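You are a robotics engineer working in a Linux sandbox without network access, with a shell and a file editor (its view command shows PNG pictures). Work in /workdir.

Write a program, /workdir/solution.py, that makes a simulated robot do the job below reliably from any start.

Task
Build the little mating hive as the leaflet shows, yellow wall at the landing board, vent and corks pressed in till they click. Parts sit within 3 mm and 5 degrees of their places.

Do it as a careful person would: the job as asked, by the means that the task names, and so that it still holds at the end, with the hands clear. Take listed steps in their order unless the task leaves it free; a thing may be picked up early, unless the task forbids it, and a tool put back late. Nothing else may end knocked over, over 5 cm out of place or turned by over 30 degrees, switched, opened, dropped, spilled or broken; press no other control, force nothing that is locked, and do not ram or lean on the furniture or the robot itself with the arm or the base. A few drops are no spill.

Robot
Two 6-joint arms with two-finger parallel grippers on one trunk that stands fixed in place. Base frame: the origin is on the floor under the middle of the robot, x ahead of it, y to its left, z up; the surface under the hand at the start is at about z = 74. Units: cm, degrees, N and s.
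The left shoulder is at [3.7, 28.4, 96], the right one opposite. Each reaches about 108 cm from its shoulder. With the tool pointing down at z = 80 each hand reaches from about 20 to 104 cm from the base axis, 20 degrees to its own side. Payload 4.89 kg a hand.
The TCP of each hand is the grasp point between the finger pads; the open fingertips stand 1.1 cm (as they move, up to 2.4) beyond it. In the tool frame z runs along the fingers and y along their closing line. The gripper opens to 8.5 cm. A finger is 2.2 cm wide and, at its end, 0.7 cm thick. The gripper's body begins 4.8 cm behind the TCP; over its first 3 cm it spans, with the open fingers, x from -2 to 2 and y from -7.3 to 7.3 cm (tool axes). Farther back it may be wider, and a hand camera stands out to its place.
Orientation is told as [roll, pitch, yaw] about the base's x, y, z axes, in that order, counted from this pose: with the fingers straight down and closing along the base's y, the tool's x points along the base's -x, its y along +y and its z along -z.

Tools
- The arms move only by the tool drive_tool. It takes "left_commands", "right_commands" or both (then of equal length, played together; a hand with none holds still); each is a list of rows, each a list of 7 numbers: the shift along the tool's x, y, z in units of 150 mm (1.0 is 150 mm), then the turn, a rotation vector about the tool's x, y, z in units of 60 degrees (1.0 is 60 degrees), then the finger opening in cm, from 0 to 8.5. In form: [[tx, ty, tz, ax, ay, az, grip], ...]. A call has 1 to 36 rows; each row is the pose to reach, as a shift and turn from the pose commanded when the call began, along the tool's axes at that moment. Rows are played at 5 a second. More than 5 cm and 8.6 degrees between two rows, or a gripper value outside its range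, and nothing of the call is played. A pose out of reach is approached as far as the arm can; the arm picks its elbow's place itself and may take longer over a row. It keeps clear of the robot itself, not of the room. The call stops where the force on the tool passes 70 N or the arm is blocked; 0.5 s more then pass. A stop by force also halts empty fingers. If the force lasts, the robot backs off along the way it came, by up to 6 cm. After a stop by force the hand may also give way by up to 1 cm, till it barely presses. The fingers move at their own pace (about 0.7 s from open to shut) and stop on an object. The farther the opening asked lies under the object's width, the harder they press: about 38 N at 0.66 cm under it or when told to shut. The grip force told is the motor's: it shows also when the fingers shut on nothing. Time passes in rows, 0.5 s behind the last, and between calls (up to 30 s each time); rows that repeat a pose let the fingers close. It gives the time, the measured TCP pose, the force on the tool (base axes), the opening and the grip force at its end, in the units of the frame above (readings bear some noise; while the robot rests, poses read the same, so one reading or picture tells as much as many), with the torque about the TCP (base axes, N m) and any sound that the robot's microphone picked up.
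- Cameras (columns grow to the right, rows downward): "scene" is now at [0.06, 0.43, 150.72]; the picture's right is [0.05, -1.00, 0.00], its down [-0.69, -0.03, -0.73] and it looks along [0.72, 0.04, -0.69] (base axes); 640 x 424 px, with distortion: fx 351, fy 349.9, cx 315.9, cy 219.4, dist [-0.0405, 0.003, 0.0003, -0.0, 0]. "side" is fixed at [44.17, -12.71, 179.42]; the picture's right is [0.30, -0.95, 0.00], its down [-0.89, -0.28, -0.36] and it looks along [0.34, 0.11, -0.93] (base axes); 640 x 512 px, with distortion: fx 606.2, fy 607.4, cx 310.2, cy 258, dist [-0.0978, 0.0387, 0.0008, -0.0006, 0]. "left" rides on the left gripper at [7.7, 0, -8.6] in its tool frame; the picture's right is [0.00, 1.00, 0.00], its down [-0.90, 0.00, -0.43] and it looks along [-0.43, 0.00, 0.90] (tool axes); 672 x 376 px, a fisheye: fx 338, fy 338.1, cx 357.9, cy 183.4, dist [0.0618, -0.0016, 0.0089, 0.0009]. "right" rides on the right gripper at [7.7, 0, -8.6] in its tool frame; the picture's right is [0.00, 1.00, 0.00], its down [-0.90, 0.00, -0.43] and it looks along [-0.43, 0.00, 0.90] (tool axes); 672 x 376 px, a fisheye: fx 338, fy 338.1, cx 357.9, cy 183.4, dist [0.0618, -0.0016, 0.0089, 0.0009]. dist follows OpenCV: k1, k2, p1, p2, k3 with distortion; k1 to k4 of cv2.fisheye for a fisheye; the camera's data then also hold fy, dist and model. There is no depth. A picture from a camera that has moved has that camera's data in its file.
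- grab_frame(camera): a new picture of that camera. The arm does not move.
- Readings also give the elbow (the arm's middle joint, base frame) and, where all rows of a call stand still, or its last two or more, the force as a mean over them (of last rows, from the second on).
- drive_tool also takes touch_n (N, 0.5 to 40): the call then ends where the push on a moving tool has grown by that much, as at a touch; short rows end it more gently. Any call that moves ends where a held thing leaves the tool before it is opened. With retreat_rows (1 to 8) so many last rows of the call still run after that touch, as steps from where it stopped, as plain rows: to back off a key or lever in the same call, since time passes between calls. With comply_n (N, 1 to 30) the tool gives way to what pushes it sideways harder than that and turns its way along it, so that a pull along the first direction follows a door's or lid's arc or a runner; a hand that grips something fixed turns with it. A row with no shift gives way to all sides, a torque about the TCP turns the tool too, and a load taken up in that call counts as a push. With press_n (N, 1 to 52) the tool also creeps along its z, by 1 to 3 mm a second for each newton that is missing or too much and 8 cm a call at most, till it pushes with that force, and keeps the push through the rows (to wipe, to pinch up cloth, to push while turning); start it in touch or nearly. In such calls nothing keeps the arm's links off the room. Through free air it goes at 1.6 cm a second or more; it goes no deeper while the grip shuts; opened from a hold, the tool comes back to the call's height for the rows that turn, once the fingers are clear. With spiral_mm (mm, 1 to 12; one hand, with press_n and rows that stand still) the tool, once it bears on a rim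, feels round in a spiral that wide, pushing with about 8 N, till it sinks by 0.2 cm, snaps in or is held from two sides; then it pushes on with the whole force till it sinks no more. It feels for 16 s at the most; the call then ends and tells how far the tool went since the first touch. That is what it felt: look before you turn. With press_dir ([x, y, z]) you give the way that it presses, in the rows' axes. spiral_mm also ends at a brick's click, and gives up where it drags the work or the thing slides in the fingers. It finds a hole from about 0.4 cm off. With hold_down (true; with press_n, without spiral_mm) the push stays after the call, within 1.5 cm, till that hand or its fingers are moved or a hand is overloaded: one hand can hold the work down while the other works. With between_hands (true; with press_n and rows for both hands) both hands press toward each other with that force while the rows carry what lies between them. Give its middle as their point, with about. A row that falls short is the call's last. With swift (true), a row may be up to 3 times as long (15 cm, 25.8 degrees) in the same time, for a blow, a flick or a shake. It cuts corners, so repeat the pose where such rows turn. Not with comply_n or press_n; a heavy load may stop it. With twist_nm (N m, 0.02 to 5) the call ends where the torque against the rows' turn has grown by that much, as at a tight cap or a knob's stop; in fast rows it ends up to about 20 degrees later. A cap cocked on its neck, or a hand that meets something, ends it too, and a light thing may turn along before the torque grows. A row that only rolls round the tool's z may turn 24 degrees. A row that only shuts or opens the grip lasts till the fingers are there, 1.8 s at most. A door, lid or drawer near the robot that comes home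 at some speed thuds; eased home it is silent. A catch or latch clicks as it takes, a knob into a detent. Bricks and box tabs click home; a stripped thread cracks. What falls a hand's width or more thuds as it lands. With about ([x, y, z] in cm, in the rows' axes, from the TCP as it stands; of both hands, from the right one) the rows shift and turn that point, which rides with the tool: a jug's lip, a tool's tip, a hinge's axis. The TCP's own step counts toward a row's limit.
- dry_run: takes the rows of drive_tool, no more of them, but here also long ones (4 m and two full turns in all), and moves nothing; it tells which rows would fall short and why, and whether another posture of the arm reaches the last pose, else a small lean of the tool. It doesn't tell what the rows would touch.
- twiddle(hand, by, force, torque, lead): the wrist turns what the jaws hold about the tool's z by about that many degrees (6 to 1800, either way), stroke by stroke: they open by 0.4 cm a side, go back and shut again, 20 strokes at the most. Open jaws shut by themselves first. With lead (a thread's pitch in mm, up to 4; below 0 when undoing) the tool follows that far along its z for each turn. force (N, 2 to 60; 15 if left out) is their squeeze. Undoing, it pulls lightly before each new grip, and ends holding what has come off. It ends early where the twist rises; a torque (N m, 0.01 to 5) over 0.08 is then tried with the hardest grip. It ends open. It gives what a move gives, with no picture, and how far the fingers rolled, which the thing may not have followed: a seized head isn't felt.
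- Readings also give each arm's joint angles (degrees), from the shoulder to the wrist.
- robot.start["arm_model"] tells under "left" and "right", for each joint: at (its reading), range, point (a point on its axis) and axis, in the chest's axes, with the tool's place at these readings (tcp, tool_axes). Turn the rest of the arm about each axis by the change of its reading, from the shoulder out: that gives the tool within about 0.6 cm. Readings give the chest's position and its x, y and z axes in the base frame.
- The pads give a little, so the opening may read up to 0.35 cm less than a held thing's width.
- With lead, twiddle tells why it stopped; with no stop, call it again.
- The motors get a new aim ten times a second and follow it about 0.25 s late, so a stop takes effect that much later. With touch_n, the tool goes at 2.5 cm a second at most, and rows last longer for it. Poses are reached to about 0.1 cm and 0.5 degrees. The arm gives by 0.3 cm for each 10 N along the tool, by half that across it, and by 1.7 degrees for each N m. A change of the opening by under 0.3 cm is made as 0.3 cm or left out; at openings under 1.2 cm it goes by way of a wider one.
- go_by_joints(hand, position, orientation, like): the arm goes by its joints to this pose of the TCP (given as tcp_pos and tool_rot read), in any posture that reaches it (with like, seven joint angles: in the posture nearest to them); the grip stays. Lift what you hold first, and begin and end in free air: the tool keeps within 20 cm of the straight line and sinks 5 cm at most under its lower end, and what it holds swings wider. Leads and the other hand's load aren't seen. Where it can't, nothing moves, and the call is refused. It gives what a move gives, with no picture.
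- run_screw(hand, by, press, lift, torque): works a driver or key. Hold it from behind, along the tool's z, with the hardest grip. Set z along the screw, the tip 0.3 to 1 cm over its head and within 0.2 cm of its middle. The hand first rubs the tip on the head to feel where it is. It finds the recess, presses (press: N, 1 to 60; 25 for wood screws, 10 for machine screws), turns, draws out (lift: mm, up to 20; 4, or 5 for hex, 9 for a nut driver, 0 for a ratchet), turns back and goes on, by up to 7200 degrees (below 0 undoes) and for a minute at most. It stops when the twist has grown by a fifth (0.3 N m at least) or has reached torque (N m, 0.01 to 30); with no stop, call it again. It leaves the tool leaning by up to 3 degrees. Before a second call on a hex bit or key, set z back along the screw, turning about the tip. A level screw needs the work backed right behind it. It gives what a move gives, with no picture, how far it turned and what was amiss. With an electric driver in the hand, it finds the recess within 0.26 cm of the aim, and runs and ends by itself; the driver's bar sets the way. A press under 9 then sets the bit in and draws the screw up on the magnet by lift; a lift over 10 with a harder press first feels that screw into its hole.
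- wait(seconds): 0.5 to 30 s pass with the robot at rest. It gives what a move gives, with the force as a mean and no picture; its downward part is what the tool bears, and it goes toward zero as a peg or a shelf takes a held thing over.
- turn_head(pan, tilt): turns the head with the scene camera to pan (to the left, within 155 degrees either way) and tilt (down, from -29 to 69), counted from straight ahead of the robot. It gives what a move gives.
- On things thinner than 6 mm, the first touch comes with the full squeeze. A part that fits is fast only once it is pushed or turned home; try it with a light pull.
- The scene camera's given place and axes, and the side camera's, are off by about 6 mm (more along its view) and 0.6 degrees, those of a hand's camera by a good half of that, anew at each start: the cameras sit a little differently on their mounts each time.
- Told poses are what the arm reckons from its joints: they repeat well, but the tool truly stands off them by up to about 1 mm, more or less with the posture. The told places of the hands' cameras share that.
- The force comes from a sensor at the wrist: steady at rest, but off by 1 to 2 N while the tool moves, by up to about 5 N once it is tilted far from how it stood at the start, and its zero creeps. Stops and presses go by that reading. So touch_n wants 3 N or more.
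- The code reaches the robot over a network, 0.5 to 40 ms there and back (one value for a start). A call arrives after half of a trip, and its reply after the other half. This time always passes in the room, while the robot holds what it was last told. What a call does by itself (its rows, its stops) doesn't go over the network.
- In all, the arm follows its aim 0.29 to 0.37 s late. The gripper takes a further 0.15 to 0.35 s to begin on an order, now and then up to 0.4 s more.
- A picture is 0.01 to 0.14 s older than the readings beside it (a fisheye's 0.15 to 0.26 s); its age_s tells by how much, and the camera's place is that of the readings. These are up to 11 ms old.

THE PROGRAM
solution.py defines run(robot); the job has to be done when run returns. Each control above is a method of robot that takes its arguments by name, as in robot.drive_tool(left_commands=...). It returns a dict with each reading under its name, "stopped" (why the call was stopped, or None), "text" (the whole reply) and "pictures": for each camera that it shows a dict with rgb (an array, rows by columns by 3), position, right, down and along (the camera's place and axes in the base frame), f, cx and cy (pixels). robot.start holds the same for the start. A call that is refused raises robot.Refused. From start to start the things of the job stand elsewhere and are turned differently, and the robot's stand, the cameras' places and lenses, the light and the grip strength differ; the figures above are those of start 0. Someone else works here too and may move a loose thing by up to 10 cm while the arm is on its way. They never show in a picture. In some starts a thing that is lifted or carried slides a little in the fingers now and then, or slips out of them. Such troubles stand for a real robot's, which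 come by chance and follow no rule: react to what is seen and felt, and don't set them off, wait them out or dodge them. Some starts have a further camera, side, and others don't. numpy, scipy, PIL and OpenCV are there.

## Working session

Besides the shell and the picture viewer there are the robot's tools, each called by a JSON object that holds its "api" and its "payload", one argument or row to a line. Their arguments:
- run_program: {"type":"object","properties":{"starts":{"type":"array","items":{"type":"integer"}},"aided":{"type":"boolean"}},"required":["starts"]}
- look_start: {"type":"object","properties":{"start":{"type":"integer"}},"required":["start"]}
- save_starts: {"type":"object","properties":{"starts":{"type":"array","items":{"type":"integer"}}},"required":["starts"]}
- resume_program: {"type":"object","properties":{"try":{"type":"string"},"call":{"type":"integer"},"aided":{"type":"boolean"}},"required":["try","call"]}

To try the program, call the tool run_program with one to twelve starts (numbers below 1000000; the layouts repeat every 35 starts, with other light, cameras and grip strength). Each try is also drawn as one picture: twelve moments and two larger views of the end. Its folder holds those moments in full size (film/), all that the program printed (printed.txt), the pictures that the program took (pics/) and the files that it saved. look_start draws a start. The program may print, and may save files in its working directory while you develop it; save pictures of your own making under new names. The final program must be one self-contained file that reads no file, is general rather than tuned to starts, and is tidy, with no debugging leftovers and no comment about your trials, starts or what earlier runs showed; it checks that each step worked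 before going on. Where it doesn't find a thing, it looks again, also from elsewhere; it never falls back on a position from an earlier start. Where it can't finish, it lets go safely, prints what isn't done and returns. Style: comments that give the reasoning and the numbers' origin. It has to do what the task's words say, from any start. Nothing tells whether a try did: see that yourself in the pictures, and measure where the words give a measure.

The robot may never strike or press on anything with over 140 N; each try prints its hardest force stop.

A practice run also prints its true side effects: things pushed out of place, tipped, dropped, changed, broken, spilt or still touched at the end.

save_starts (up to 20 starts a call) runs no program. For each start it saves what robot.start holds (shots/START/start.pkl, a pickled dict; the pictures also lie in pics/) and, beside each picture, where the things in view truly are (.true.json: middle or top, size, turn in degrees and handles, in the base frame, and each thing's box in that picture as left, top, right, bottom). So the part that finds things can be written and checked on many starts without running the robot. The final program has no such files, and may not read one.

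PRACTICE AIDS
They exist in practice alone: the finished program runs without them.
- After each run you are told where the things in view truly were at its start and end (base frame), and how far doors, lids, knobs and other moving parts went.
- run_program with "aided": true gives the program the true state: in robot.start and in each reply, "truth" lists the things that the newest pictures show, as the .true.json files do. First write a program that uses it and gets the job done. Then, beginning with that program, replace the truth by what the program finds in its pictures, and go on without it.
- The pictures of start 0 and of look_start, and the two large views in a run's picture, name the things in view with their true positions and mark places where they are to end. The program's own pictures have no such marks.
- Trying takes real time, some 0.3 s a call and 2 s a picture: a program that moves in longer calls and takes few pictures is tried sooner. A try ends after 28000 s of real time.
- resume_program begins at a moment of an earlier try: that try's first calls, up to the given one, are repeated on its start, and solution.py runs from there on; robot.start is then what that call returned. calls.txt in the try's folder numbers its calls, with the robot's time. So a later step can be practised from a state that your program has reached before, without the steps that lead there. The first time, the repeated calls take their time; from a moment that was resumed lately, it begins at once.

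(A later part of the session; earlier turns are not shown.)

```bash
cd /workdir && sed -n 1,345p src/80_job.py
```

```text
# ---------------------------------------------------------------- the job

# Where the hand cameras look from (x, y, tool yaw, tilt): first over the whole table from 42 cm up,
# then from the sides, which shows the gaps between the tall parts and how the cameras are turned.
OUTLOOKS = {'left': [(56, 22, 0, 0), (70, 22, 0, 12), (70, 52, 0, 12), (56, 52, 0, 0)],
            'right': [(56, -8, 0, 0), (70, -8, 0, 12), (70, -38, 0, 12), (56, -38, 0, 0)]}
SIDE_LOOKS = {'left': [(80, 45, -70, 5), (78, 22, -50, 10), (78, 30, 50, 10)],
              'right': [(80, -42, 70, 5), (78, -20, 50, 10), (78, -30, -50, 10)]}
TILES = np.array(list(itertools.product((70, 95), range(-50, 71, 30))))     # the search goes over the table piece by piece
GUIDES = {'gate': ['yellow wall'], 'excluder': ['yellow wall', 'white wall'], 'frame': ['yellow wall', 'white wall']}
SAG = 3.0                                   # how far a part may slide down the pads before it is out of them
SMALL = 'vent', 'cork', 'gate', 'feeder'    # these could bounce or roll off the table, so they are carried low and slowly
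SNAP_FITS = 'vent', 'cork'
DRAG_FORCE = 8                              # several times any flat part's weight, so that the pads' friction wins
SNAP_FORCE = 50                             # push fits take up to 45 N
# The steps by which an end that bears is slid across its slot: as wide as the slots' play, to 3 mm either way.
PROBES = 0.1 * np.diff([0, 1, -1, -2, 0, 2, 3, 1, -1, -3, -1, 1, 0])


class Builder:
    def __init__(self, robot):
        self.robot = robot
        self.arms = {side: Arm(robot, side) for side in SIDES}
        self.bench = Bench()
        self.hive, self.built = None, 0
        self.astray = []                    # parts that are not where they were thought to be
        self.passed = set()                 # parts that cannot be found or stood up for now

    # ------------------------------------------------------------ moving about

    def held(self, arm):
        return next((part for part in self.bench.parts if part.arm is arm), None)

    def other(self, arm):
        return self.arms['left' if arm.side == 'right' else 'right']

    def obstacles(self, arm):
        """All that an arm has to keep clear of, with the other hand and its load."""
        other = self.other(arm)
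        return joined([self.bench.obstacles(), arm_solids(other.side, other.aim, other.gap),
                       *(moved(other.aim, part.solids()) for part in self.bench.parts if part.arm is other)])

    def way(self, arm, goal, gap):
        load = self.held(arm)
        return route(arm.side, arm.aim, goal, gap, load.solids() if load else joined([]), self.obstacles(arm), SAG if load else 0)

    def travel(self, arm, goal, opening=None):
        gap = max(arm.gap, opening or 0)
        for _ in range(4):                  # the fingers open only where they have room
            if gap > arm.gap + 0.3 and clearance(arm_solids(arm.side, arm.aim, gap), self.bench.obstacles()) < 0.5:
                arm.rise(2.5)
        for _ in range(4):
            if (rows := self.way(arm, goal, gap)) is not None:
                return arm.sweep(rows or [goal], opening)
            # A tilted hand may first have to get out from under something.
            back = arm.aim @ frame(z=-3)
            if arm.holding or spare_reach(arm.side, back) < 0 or clearance(arm_solids(arm.side, back, arm.gap), self.obstacles(arm)) < 0.3:
                break
            arm.sweep([back])
        raise Trouble('no free way for the %s arm' % arm.side)

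    def bring_over(self, arm, goal):
        """Carries the held part to over a pose: where the reach allows, so high that a part which slid is still clear."""
        part = self.held(arm)
        if part.name in SMALL and (rows := skim(arm.side, arm.aim, goal, arm.gap, part.solids(), self.obstacles(arm))):
            arm.sweep(rows)
        self.travel(arm, next((pose for height in (SAG - 0.5, SAG / 2)
                               if spare_reach(arm.side, pose := raised(goal, height)) > 0.5), goal))

    def park(self, arm):
        if norm(between(arm.aim, PARKED[arm.side])) > 1:
            self.travel(arm, PARKED[arm.side])

    def use(self, side):
        """Gives the table to one arm."""
        self.park(self.other(self.arms[side]))
        return self.arms[side]

    # ------------------------------------------------------------ looking

    def look(self, arm):
        return View(arm, self.robot.grab_frame(camera=arm.side)['pictures'][arm.side], self.arms.values())

    def watch(self, arm):
        """Brings the other hand's camera beside the held part, as the holding hand sees a wall only edge on.

        Gives the arms that can now take a picture of the part, the holding one first.
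        """
        part, other, sign = self.held(arm), self.other(arm), 1 if arm.side == 'left' else -1
        pose, middle = arm.aim @ part.pose, carry(arm.aim, part.middle())
        outward = unit(middle[:2] - SHOULDER[:2] * [1, sign])
        swept = joined([arm_solids(arm.side, raised(arm.aim, height), arm.gap) for height in (5, 0, -7, -14)])
        spots = []
        for yaw, distance in itertools.product(range(-120, 121, 15), (30, 36, 42)):
            eye = carry(frame(*middle, yaw), distance * np.array([-0.88, 0, 0.47]))
            spot = tool(*eye, yaw, 30) @ frame(*-EYE)
            # The spot has to lie well to one side of the holding arm, and out of that hand's way up and down.
            if (sign * (eye - middle)[:2] @ [outward[1], -outward[0]] > 18 and spare_reach(other.side, spot) > 1
                    and clearance(arm_solids(other.side, spot, 8.5), swept, 5) > 4):
                face_on = min(0.65, abs(pose[:3, 1] @ unit(eye - middle)))
                spots.append((distance / 100 + abs(yaw - 40 * sign) / 300 - face_on, spot))
        for _, spot in sorted(spots, key=lambda option: option[0])[:5]:
            if self.way(other, spot, 8.5) is not None:
                self.travel(other, spot, 8.5)
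                return [arm, other]
        return [arm]

    def look_from(self, outlooks):
        views = []
        for side, spots in outlooks.items():
            for x, y, yaw, tilt in spots:
                arm, pose = self.use(side), tool(x, y, TABLE + 42, yaw, tilt) @ frame(*-EYE)
                if spare_reach(side, pose) > 0 and self.way(arm, pose, 8.5) is not None:
                    self.travel(arm, pose, 8.5)
                    views.append(self.look(arm))
        return views

    def look_round(self, point):
        """Views of one place from several sides, by the arm that stands nearer to it."""
        side = 'left' if point[1] > 0 else 'right'
        # With a tilt of 5 degrees the camera looks at what lies 24 cm ahead of it.
        spots = [(*carry(frame(*point, yaw=yaw), [-ahead, 0, 0])[:2], yaw, 5)
                 for yaw, ahead in ((0, 30), (-45, 20), (45, 20), (0, 10))]
        return self.look_from({side: spots})

    def look_close(self, point):
        """Views of one place from near by and from up to four sides, as far apart as the reach allows."""
        views, yaws = [], []
        for side in sorted(SIDES, key=lambda side: norm(point - SHOULDER * [1, 1 if side == 'left' else -1, 1])):
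            for yaw, distance in itertools.product((0, 90, -90, 170, 45, -45, 135, -135), (24, 32)):
                # The camera looks down at 55 degrees, with the point 10 degrees off its axis, clear of the fingers.
                spot = tool(*carry(frame(*point, yaw), distance * np.array([-0.57, 0, 0.82])), yaw, 20) @ frame(*-EYE)
                if (len(views) < 4 and all(abs(wrap(yaw - other)) > 40 for other in yaws) and spare_reach(side, spot) > 0.5
                        and clearance(arm_solids(side, spot, 8.5), self.bench.obstacles()) > 2 and spot[2, 3] > point[2] + 9
                        and self.way(self.use(side), spot, 8.5) is not None):
                    self.travel(self.arms[side], spot, 8.5)
                    views.append(self.look(self.arms[side]))
                    yaws.append(yaw)
            if len(views) > 2:
                break
        return views

    def survey(self):
        self.bench = Bench()
        views, fingers = self.look_from(OUTLOOKS), []
        for arm in self.arms.values():
            own = [view for view in views if view.arm is arm]
            if not own:
                raise Trouble('the %s arm cannot look over the table' % arm.side)
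            arm.cast = find_cast(own)
            fingers.append(find_mount(arm, own))
        self.bench.take_stock(views, fingers)
        views += self.look_from(SIDE_LOOKS)
        self.bench.adjust(views, fingers)
        if self.bench.missing():
            self.bench.take_stock(views, fingers)
        if self.bench.missing():
            raise Trouble('not found: ' + ', '.join(self.bench.missing()))
        self.hive = self.bench.named('floor')[0]
        TRACE('surveyed', self)

    def sight(self, views, part, spread=None):
        """Corrects a standing part's pose by pictures.  False if it doesn't show there; then the pose stays.

        A wide search finds some edges anywhere, so it has to find more of them than a fit on the spot.
        """
        before = part.pose
        self.bench.follow(views, part, spread)
        TRACE('sight', self, views, part, before)
        seen = part.support > (0.3 if norm(part.middle() - carry(before, part.shape.middle)) < 0.3 else 0.42)
        part.pose = part.pose if seen else before
        return seen

    def confirm(self, views, part):
        if not self.sight(views, part):
            self.astray.append(part)
            raise Trouble('the %s is not where it should be' % part.name)

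    def look_at_hive(self, arms, covered):
        """Measures the hive with the first arm's camera, unless the roof covers it, and makes the second picture agree."""
        views = [self.look(arm) for arm in arms]
        if views[covered:]:
            self.confirm([views[covered]], self.hive)
            fit(views[1:], {self.hive: EXACT}, self.bench.scenery, views[1:])
            TRACE('agree', self, [view.mount for view in views[1:]], self.hive.support)
        return views

    def guesses(self, part, views, middle, reach, *more):
        """Where a lost part may be within reach of a point, or at its old place or its seat."""
        places = [part.home] + [self.hive.pose @ seat for name, seat in STEPS[self.built:][:1] if name == part.name]
        area = np.maximum(middle - reach, AREA[0]), np.minimum(middle + reach, AREA[1])
        return self.bench.guesses(part, views, area, [*places, *more])

    def inspect(self, part, guess, views):
        """A guess as it shows from near by.  Only a large part that stands upright is sure from afar."""
        if guess.support > SURE and not guess.fallen() and not part.shape.round:
            return guess
        self.bench.parts.append(guess)
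        try:
            close = self.look_close(guess.middle())
        finally:
            self.bench.parts.remove(guess)
        TRACE('close', self, close, part, guess, views)
        self.bench.align(close, guess)
        return self.guesses(part, close if len(close) > 2 else close + views, guess.middle()[:2], part.shape.radius + 3, guess.pose)[0]

    def search(self, part):
        """Looks for a part that was moved or has fallen: round its last place, then all over the table.  True if found."""
        point, views, found, known = part.middle()[:2], [], [], part in self.bench.parts
        if known:
            self.bench.parts.remove(part)
        near = [other for other in self.bench.parts if norm(other.middle()[:2] - point) < 20]
        # A part that no hand has moved is rather hidden by a fallen one than gone.
        for wide in (False,) if known and any(other.fallen() for other in near) else (False, True):
            views += self.look_from(OUTLOOKS) if wide else self.look_round(point)
            TRACE('views', self, views, part, _TRUTH[0])
            for other in self.bench.parts if wide else near:
                self.sight(views, other)
            guesses = [guess for middle in (TILES if wide else [point]) for guess in self.guesses(part, views, middle, 22)]
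            fresh = distinct(found + ranked(guesses), 3.0)
            for guess in [guess for guess in fresh if guess not in found and guess.support > 0.3][:4 if wide else 2]:
                TRACE('guess', self, guess)
                if all(other.support < SURE for other in found):
                    found.append(self.inspect(part, guess, views))
                    TRACE('guess', self, found[-1])
            best = max((guess for guess in found if guess.support > 0.4), key=Part.merit, default=None)
            if best and best.support > SURE:
                break
        if best or known:
            self.bench.parts.append(part)
        if best:
            part.pose, part.support = best.pose, best.support
            self.astray.remove(part)
            self.check_on([other for other in self.bench.parts if other is not part
                           and (other in near or norm(other.middle() - part.middle()) < 15)], views)
        return bool(best)

    def check_on(self, parts, views):
        """Notes those parts as astray that should show well in some views and don't."""
        for part in parts:
            if not self.sight(views, part) and part.hits > 60 * part.support and part not in self.astray:
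                self.astray.append(part)

    def recheck(self):
        """After a trouble of unknown cause: looks whether everything still stands where it stood."""
        views = self.look_from(OUTLOOKS)
        self.check_on(self.bench.parts, views)
        if not self.astray:
            self.bench.map_table(self.bench.chart(views))

    # ------------------------------------------------------------ taking a part

    def plan(self, part, target, hover, but=()):
        return best_plan(part, target, hover, self.bench.obstacles([part, *but]))

    def take(self, part, plan):
        """Takes a part as planned and lifts it clear."""
        arm, grip = self.use(plan.side), plan.grip
        TRACE('plan', self, part, plan)
        self.travel(arm, grip.backed(part.pose @ grip.pose, 5), grip.opening)
        for _ in range(2):
            before = part.pose
            self.confirm([self.look(arm)], part)
            # One near picture measures no better than the earlier ones together, so a small difference is split.
            if norm((difference := between(before, part.pose))[:3]) < 0.5:
                part.pose = before @ screw(difference / 2)
            pose = part.pose @ grip.pose
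            arm.line_up(grip.backed(pose, 5))
            if arm.move(pose, step=0.5, touch_n=4) or norm(between(arm.pose, pose)[:3]) < 0.25:
                if arm.grasp(grip.width):
                    part.home = part.home if part.fallen() else part.pose
                    part.arm, part.grip, part.pose = arm, grip, inverse(grip.pose)
                    arm.rise(3 if isinstance(grip, Pinch) else lift_for(part))
                    return arm
                arm.release(grip.opening)
            arm.sweep(line(arm.side, arm.aim, grip.backed(pose, 5), 2.0))
        self.astray.append(part)
        raise Trouble('could not take the ' + part.name)

    def check_hold(self, views, part):
        """Measures how the part lies between the pads.  It slides and turns mostly in their plane."""
        pads_plane, before = inverse(part.pose), part.pose
        fit(views, {part: doubt(0.15, 0.03, 0.1, 0.15, 0.6, 0.15, about=pads_plane)}, self.bench.scenery)
        TRACE('sight', self, views, part, before)
        # The edges of the small round parts hardly move with a tilt, so a false one comes cheap.
        gain = 1.4 if part.shape.round else 1.12
        self.bench.reconsider(views, part, before, doubt(0.6, 0.03, 1.0, 0.15, 6, 0.15, about=pads_plane), gain)
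        if part.support < 0.55:
            self.bench.reconsider(views, part, before @ frame(z=-1.5), doubt(1.2, 0.1, 1.8, 3, 22, 2, about=pads_plane), gain, 30000)
        if norm(between(inverse(part.grip.pose), part.pose)[3:]) > 7:
            raise Trouble('the %s has turned in the fingers' % part.name)

    # ------------------------------------------------------------ setting a part down

    def lower(self, arm, goal):
        """Goes straight down to the goal, slowly at the end.  Gives the height over it at which the hand was stopped."""
        rows, height = [], arm.aim[2, 3] - goal[2, 3]
        while height > -0.6:
            height -= 0.12 if height < 1.2 else 0.4
            rows.append(raised(goal, height))
        arm.play(rows, touch_n=3)
        arm.aim = raised(goal, arm.aim[2, 3] - goal[2, 3])
        return arm.pose[2, 3] - goal[2, 3]

    def feel_in(self, arm, seat, entries, drop=0, lean=np.eye(4)):
        """Lowers the held part into its seat, or to the drop's height over it.  True if it got there.

        The slots have no lead-in and half a millimetre of play, and a long part turns between the pads
        under 3 N at its end.  So at the entries it goes down in small steps and reads the force at rest.
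        Where it bears, the torque tells on which end; that end is slid to and fro across its slot
        and drawn off the slot's far side, until the push is gone.  The feeder would rather tip in the pads
        than slide, so it hops as a whole, in steps that suit its wider play.
        """
        part = self.held(arm)
        half, inward, hops = part.shape.high[0], -1 if part.name == 'roof' else 1, part.name == 'feeder'
        levels, end = [*entries, 0], drop or -0.6
        height = (arm.aim @ part.pose)[2, 3] - seat[2, 3]
        along, across, tries, wary = 0.0, np.zeros(2), np.zeros(2, int), 0

        def pose(over):
            return seat @ frame(along, across.mean(), over, np.degrees((across[1] - across[0]) / (2 * half))) @ lean @ inverse(part.pose)

        def load():
            arm.move(pose(height), rest=5)
            return np.r_[arm.force @ seat[:3, :3], 100 * arm.torque @ seat[:3, :3]]

        free = load()
        while height > end:
            clear_to = max([entry + 0.4 for entry in levels if entry - 0.5 < height] + [end])
            if height - clear_to > 0.2 and wary <= 0:
                # Once both ends are well in their slots, only friction can hold the part back.
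                depth = min([entry - height for entry in levels if entry > height], default=-1)
                clear_to = max(clear_to, height - 2.2) if 0 < depth < 2.5 else clear_to
                if arm.move(pose(clear_to), step=0.4, touch_n=3 if depth < 2.5 else 10):
                    height = clear_to
                else:
                    height, wary = (arm.pose @ part.pose)[2, 3] - seat[2, 3], 4
                    TRACE('touched', self, height)
                continue
            height, wary = height - 0.15, wary - 1
            while (felt := load() - free)[2] > max(1.6, 14 / half):
                spot = (((arm.pose @ part.pose)[2, 3] - arm.pose[2, 3]) * felt[0] - felt[4]) / felt[2] / half
                TRACE('bears', self, height, felt, spot, along, across)
```

```bash
cd /workdir && sed -n 346,700p src/80_job.py
```

```text
                if height < max(0.5, 1.2 * drop):
                    return True
                ends = np.array([spot < 0.3, spot > -0.3])
                if height > levels[0] - 2.5:
                    along = np.clip(along + inward * 0.05 * (int(ends[0]) - int(ends[1])), -0.45, 0.45)
                ends |= hops
                if tries[ends].max() == len(PROBES):
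                    along, across[:] = 0.0, 0.0                 # drawn out askew, it would take its guides along
                    arm.move(pose(height))
                    return False
                across[ends] += PROBES[tries[ends].max()] * (2 if hops else 1)
                tries[ends], wary = tries[ends].max() + 1, 4
                if hops:
                    arm.move(pose(height + 0.5))
        return drop > 0

    def press_in(self, arm, goal):
        """Lowers a round part into its hole and presses it home.  True if it got into the hole."""
        arm.heard.clear()
        down = (goal[:3, :3].T @ [0, 0, -1]).tolist()
        # The plug is 0.6 cm long, and the catch takes 0.2 cm before its end.
        if self.lower(arm, goal) > 0.4:
            arm.play([arm.aim] * 3, press_n=12, press_dir=down, spiral_mm=5)
        TRACE('lowered', self, arm.pose[2, 3] - goal[2, 3])
        if arm.pose[2, 3] - goal[2, 3] > 0.45 and 'snap' not in arm.heard:
            return False
        arm.play([arm.aim] * 12, press_n=SNAP_FORCE, press_dir=down)
        TRACE('pressed', self, arm.pose[2, 3] - goal[2, 3], arm.force, arm.heard)
        return True

    def press_on(self, part):
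        """Presses on top of a part with the shut fingers.  True if it clicks."""
        _, side, grip = min(takings(part, self.bench.obstacles([part])), key=lambda option: option[0], default=(0, None, None))
        if not side:
            raise Trouble('cannot reach the %s to press it' % part.name)
        # A tilted hand presses with the lower edge of its fingertips.
        arm, pose = self.use(side), part.pose @ grip.pose
        pose[:3, 3] = carry(part.pose, [0, 0, part.shape.high[2]])
        pose = pose @ frame(x=np.sign(pose[2, 0].round(1)) * 1.0, z=-fingertip(0))
        self.travel(arm, raised(pose, 3), 0)
        arm.heard.clear()
        self.lower(arm, pose)
        arm.play([arm.aim] * 15, press_n=SNAP_FORCE + 2, press_dir=(pose[:3, :3].T @ [0, 0, -1]).tolist())
        arm.rise(5)
        return 'snap' in arm.heard

    def let_go(self, arm, place):
        part = self.held(arm)
        arm.release(part.grip.release)
        part.arm, part.pose = None, slid(place, arm.pose @ part.pose)
        arm.sweep(line(arm.side, arm.aim, part.grip.backed(arm.aim, 5), 2.0))

    def put(self, arm, place):
        """Sets the held part on the table, or into its rack."""
        part = self.held(arm)
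        entry = RACKS[part.name][-1][1][2] if part.name in RACKS and np.allclose(place[2], rest_pose(part.name)[2], atol=0.05) else 0
        hover = max(3, entry + 1.6)
        for _ in range(3):
            self.bring_over(self.use(arm.side), raised(place, hover) @ inverse(part.pose))
            self.check_hold([self.look(each) for each in self.watch(arm)], part)
            goal = place @ inverse(part.pose)
            arm.line_up(raised(goal, hover))
            if self.feel_in(arm, place, [entry]) if entry else self.lower(arm, goal) < 0.8:
                break
            arm.rise(goal[2, 3] + hover - arm.aim[2, 3])
        else:
            raise Trouble('cannot set the %s down' % part.name)
        self.let_go(arm, place)
        if part.fallen():
            self.astray.append(part)
        else:
            self.confirm([self.look(arm)], part)

    def set_down(self, arm):
        """Sets the held part on a free place of the table, as upright as the hold allows."""
        part = self.held(arm)
        part.grip = copy.copy(part.grip)
        part.grip.pose = inverse(part.pose)
        self.use(arm.side)
        for place in itertools.islice(stands(self.bench, part, spare_places(self.bench, part), arm.side, part.grip), 0, 60, 4):
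            if self.way(arm, raised(place, 3) @ part.grip.pose, arm.gap):
                TRACE('stand', self, place[:3, 3], place[:3, 2])
                return self.put(arm, place)
        raise Trouble('no room to set the %s down' % part.name)

    def pinch(self, part, plan):
        """Takes a part that no usual grip fits, and sets it down in the open."""
        part.pose = part.pose @ plan.turn
        self.set_down(self.take(part, plan))

    def shift(self, part, places):
        """Moves a part to the first of some free places on the table to which it can be brought."""
        for place in places:
            plan = self.plan(part, place, 3.0)
            if plan:
                return self.put(self.take(part, plan), place @ plan.turn)
        raise Trouble('no room to move the %s to' % part.name)

    def clear_way(self, part, target, hover):
        """Sets aside the small things that keep the hand from bringing a part to a target."""
        loose = [other for other in self.bench.named(*MOVABLE) if other is not part]
        plan = None if self.plan(part, target, hover) else self.plan(part, target, hover, loose)
        if plan:
            needed = joined([solids(target, part.shape.boxes)] + [arm_solids(plan.side, pose @ plan.grip.pose, plan.grip.opening)
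                                                                  for pose in (part.pose, target @ plan.turn)])
            for other in loose:
                if clearance(other.solids(), needed) < 1.5:
                    self.shift(other, spare_places(self.bench, other, needed[needed[:, 2] < TABLE + 20])[:60:4])

    # ------------------------------------------------------------ building

    def site_floor(self):
        """Step 1: sets the floor down where every part can be brought to it."""
        for site, in_way in building_sites(self.bench, STEPS[self.built:]):
            TRACE('site', self, site, in_way)
            stays = np.allclose(site, self.hive.pose)
            if stays or self.plan(self.hive, site, 3.0, self.bench.named(*MOVABLE)):
                plate = solids(site, self.hive.shape.boxes)
                for part in in_way:
                    self.shift(part, spare_places(self.bench, part, plate)[:60:4])
                if not stays:
                    self.clear_way(self.hive, site, 3.0)
                    self.shift(self.hive, [site])
                return
        raise Trouble('no place for the hive within reach')

    def seat_pose(self, views, name, seat):
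        """Where the seat is now.  Notches and rails go with their walls, which have 1 mm of play lengthwise."""
        slides = []
        for guide in GUIDES.get(name, []):
            nominal = self.hive.pose @ dict(STEPS)[guide]
            wall = Part(guide, nominal)
            fit(views, {wall: doubt(0.1, 0.03, 0.02, 0.1, 0.05, 0.1)}, self.bench.scenery, reaches=(3, 2, 1.5))
            slides.append(between(nominal, wall.pose)[:2])
        if not slides:
            return self.hive.pose @ seat
        skew = np.degrees((slides[0][0] - slides[-1][0]) / 11.4)
        return self.hive.pose @ shifted(seat, [*np.mean(slides, 0), 0]) @ frame(yaw=skew)

    def off_seat(self, part, seat):
        """How far a part is from a seat, as a share of the allowed 5 degrees and 3 mm (with 0.5 mm for the measure's error)."""
        errors = [between(self.hive.pose @ seat @ turn, part.pose) for turn in turns(part.name)]
        return min(max(norm(error[:3]) / 0.35, norm(error[3:5 if part.shape.round else 6]) / 5) for error in errors)

    def check_seat(self, views, part, seat):
        """Measures a part that was let go at its seat, where it may also have caught too high.  True if it sits well."""
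        # The posts hide a wall's ends, but they also hold them in place.
        along, part.pose = 0.02 if part.name.endswith('wall') else 0.4, self.hive.pose @ seat
        seen = self.sight(views, part, doubt(along, 0.15, 0.03, 0.3, 0.3, 1))
        seen |= self.bench.reconsider(views, part, raised(self.hive.pose @ seat, 0.6), doubt(along, 0.15, 0.6, 0.3, 2, 1), 1.15)
        return seen and self.off_seat(part, seat) <= 1

    def bring(self, part, seat):
        """Takes a part for its seat.  If no arm reaches both, the part or else the hive is moved first."""
        target, hover = target_for(part.name, seat, self.hive), hover_for(part.name, seat)

        def onward(place):
            return any(plans(Part(part.name, place), target, hover, self.bench.obstacles([part])))

        self.clear_way(part, target, hover)
        plan = self.plan(part, target, hover)
        if not plan:
            if not takings(part, self.bench.obstacles([part])) and (way_out := righting(self.bench, part)):
                self.pinch(part, way_out)
            elif part.pose[2, 3] < TABLE + 0.2 and part.name not in BROAD:
                self.shift(part, filter(onward, spare_places(self.bench, part)[:200:4]))
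            else:
                self.site_floor()
            target = target_for(part.name, seat, self.hive)
            self.clear_way(part, target, hover)
            plan = self.plan(part, target, hover)
        if not plan:
            raise Trouble('no grip reaches both the %s and its place' % part.name)
        return self.take(part, plan), plan, raised(target @ plan.turn, hover)

    def insert(self, part, seat):
        arm, plan, over = self.bring(part, seat)
        hover = hover_for(part.name, seat)
        for _ in range(3):
            self.bring_over(arm, over @ inverse(part.pose))
            lookers = self.watch(arm)
            views = self.look_at_hive(lookers, part.name == 'roof')
            self.check_hold(views, part)
            place = self.seat_pose(views, part.name, seat) @ plan.turn
            # Pads that stand over the gate's face would hold it off the wall, so it leans out and its foot finds the wall.
            lean = inverse(plan.turn) @ frame(y=0.05, roll=3) @ plan.turn if part.name == 'gate' else np.eye(4)
            goal = place @ lean @ inverse(part.pose)
            arm.line_up(raised(goal, hover))
            if (self.press_in(arm, goal) if part.name in SNAP_FITS else
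                    self.feel_in(arm, place, [entry - seat[2, 3] for entry in ENTRIES[part.name]], plan.drop, lean)):
                break
            arm.rise(goal[2, 3] + hover - arm.aim[2, 3])
        else:
            raise Trouble('the %s does not go in' % part.name)
        part.clicked = 'snap' in arm.heard
        self.let_go(arm, place)
        views = self.look_at_hive(lookers, part.name == 'roof')
        if part.name in SNAP_FITS and part.clicked:
            part.pose = self.hive.pose @ seat
        elif not self.check_seat(views, part, seat @ plan.turn):
            self.astray.append(part)
            raise Trouble('the %s does not show in its place' % part.name)

    def build_in(self):
        """Does the leaflet's next step."""
        name, seat = STEPS[self.built]
        part = self.bench.nearest(name, self.hive.pose @ seat, self.astray)
        if not part:
            raise Trouble('the %s is lost, or lies where no hand gets hold of it' % name)
        if self.off_seat(part, seat) > 1:
            self.insert(part, seat)
        TRACE('off seat', self, self.off_seat(part, seat))
        if name in SNAP_FITS and not part.clicked and not self.press_on(part):
            raise Trouble('the %s does not click' % name)
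        self.bench.parts.remove(part)
        self.hive.shape = self.hive.shape.plus(part.shape, seat)
        self.built += 1

    # ------------------------------------------------------------ after a trouble

    def empty_hands(self):
        """Puts down what a hand still holds: where it came from if it lies in the fingers as it did there, else on the table."""
        for arm in self.arms.values():
            part = self.held(arm)
            if part and arm.holding:
                home = part.home @ inverse(part.pose)
                if (not isinstance(part.grip, Pinch) and spare_reach(arm.side, raised(home, 5)) > 0
                        and hand_room(arm.side, home, part.grip.release, self.bench.obstacles(), 6) > 0.06):
                    part.grip = Grip(inverse(part.pose), part.grip.width, part.grip.opening, part.grip.release, 0)
                    try:
                        self.put(arm, part.home)
                    except Trouble as trouble:
                        print(trouble)
            if part and part.arm and arm.holding:
                self.set_down(arm)
            elif part and part.arm:
                part.arm, part.pose = None, arm.pose @ part.pose
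                self.bench.parts.remove(part)
                self.astray.append(part)

    def drag(self, part, side, opening, poses):
        """Slides a flat part along under the fingertips."""
        arm = self.use(side)
        TRACE('drag', self, side, poses[0][:3, 3], poses[-1][:3, 3])
        self.travel(arm, raised(poses[0], 4), opening)
        self.lower(arm, poses[0])
        part.pose = shifted(part.pose, poses[-1][:3, 3] - poses[0][:3, 3])
        self.astray.append(part)
        for first in range(0, len(poses), 25):
            rows = [raised(pose, arm.aim[2, 3] - pose[2, 3]) for pose in poses[first:first + 25]]
            arm.play([arm.aim] * 4 + rows + rows[-1:] * 2, press_n=DRAG_FORCE)
        arm.rise(5)

    def right(self, part):
        """One move toward getting a fallen part back on its foot, out of a tight place first.  False if there is none."""
        plan = righting(self.bench, part)
        in_open = clearance(part.solids(), self.bench.standing([part])) > 0.5
        way = not plan and in_open and dragging(self.bench, part)
        plan = plan or not way and righting(self.bench, part, anyhow=True)
        if plan:
            self.pinch(part, plan)
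        elif way := way or dragging(self.bench, part):
            self.drag(part, *way)
        return bool(plan or way)

    def recover(self):
        """Frees the hands, finds out how things stand and stands up what has fallen.

        A part that is hidden or hemmed in is passed over, and tried again whenever another one has been moved.
        """
        self.empty_hands()
        if self.passed.issuperset(self.astray):
            self.recheck()
        self.passed = set()
        for _ in range(14):
            astray = [part for part in self.astray if part not in self.passed]
            fallen = [part for part in self.bench.parts if part.fallen() and part not in self.passed]
            if not astray and not fallen:
                break
            part = astray[0] if astray else max(fallen, key=lambda part: part.middle()[2])
            if not (self.search(part) if astray else self.right(part)):
                self.passed.add(part)
            elif not astray:
                self.passed.clear()
        if astray or fallen or self.hive in self.passed:
            raise Trouble('things are still out of order')

    def persist(self, step):
        """Does a step, and after a trouble tries again."""
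        for attempt in range(10):
            try:
                if attempt and self.hive:
                    self.recover()
                return step()
            except FAULTS as trouble:
                print(trouble)
                TRACE('TROUBLE', self, trouble)
        raise Trouble('gave up')

    def clear_off(self, arm):
        """Leaves a hand empty and out of the way.  What it still holds is lowered till it touches, and let go there."""
        if (part := self.held(arm)) and arm.holding:
            self.lower(arm, part.shape.on_table(arm.aim @ part.pose) @ inverse(part.pose))
            self.let_go(arm, arm.pose @ part.pose)
        self.park(arm)

    def build(self):
        if not self.hive:
            self.persist(self.survey)
            self.persist(self.site_floor)
        while self.built < len(STEPS):
            TRACE('step', self, self.built, STEPS[self.built][0])
            self.persist(self.build_in)


def run(robot):
    builder = Builder(robot)
    for task in (builder.build, builder.empty_hands, *(functools.partial(builder.clear_off, arm) for arm in builder.arms.values())):
        try:
            task()
        except FAULTS as trouble:
            print(trouble)
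    if builder.built < len(STEPS):
        print('Not built in:', ', '.join(name for name, _ in STEPS[builder.built:]))
```

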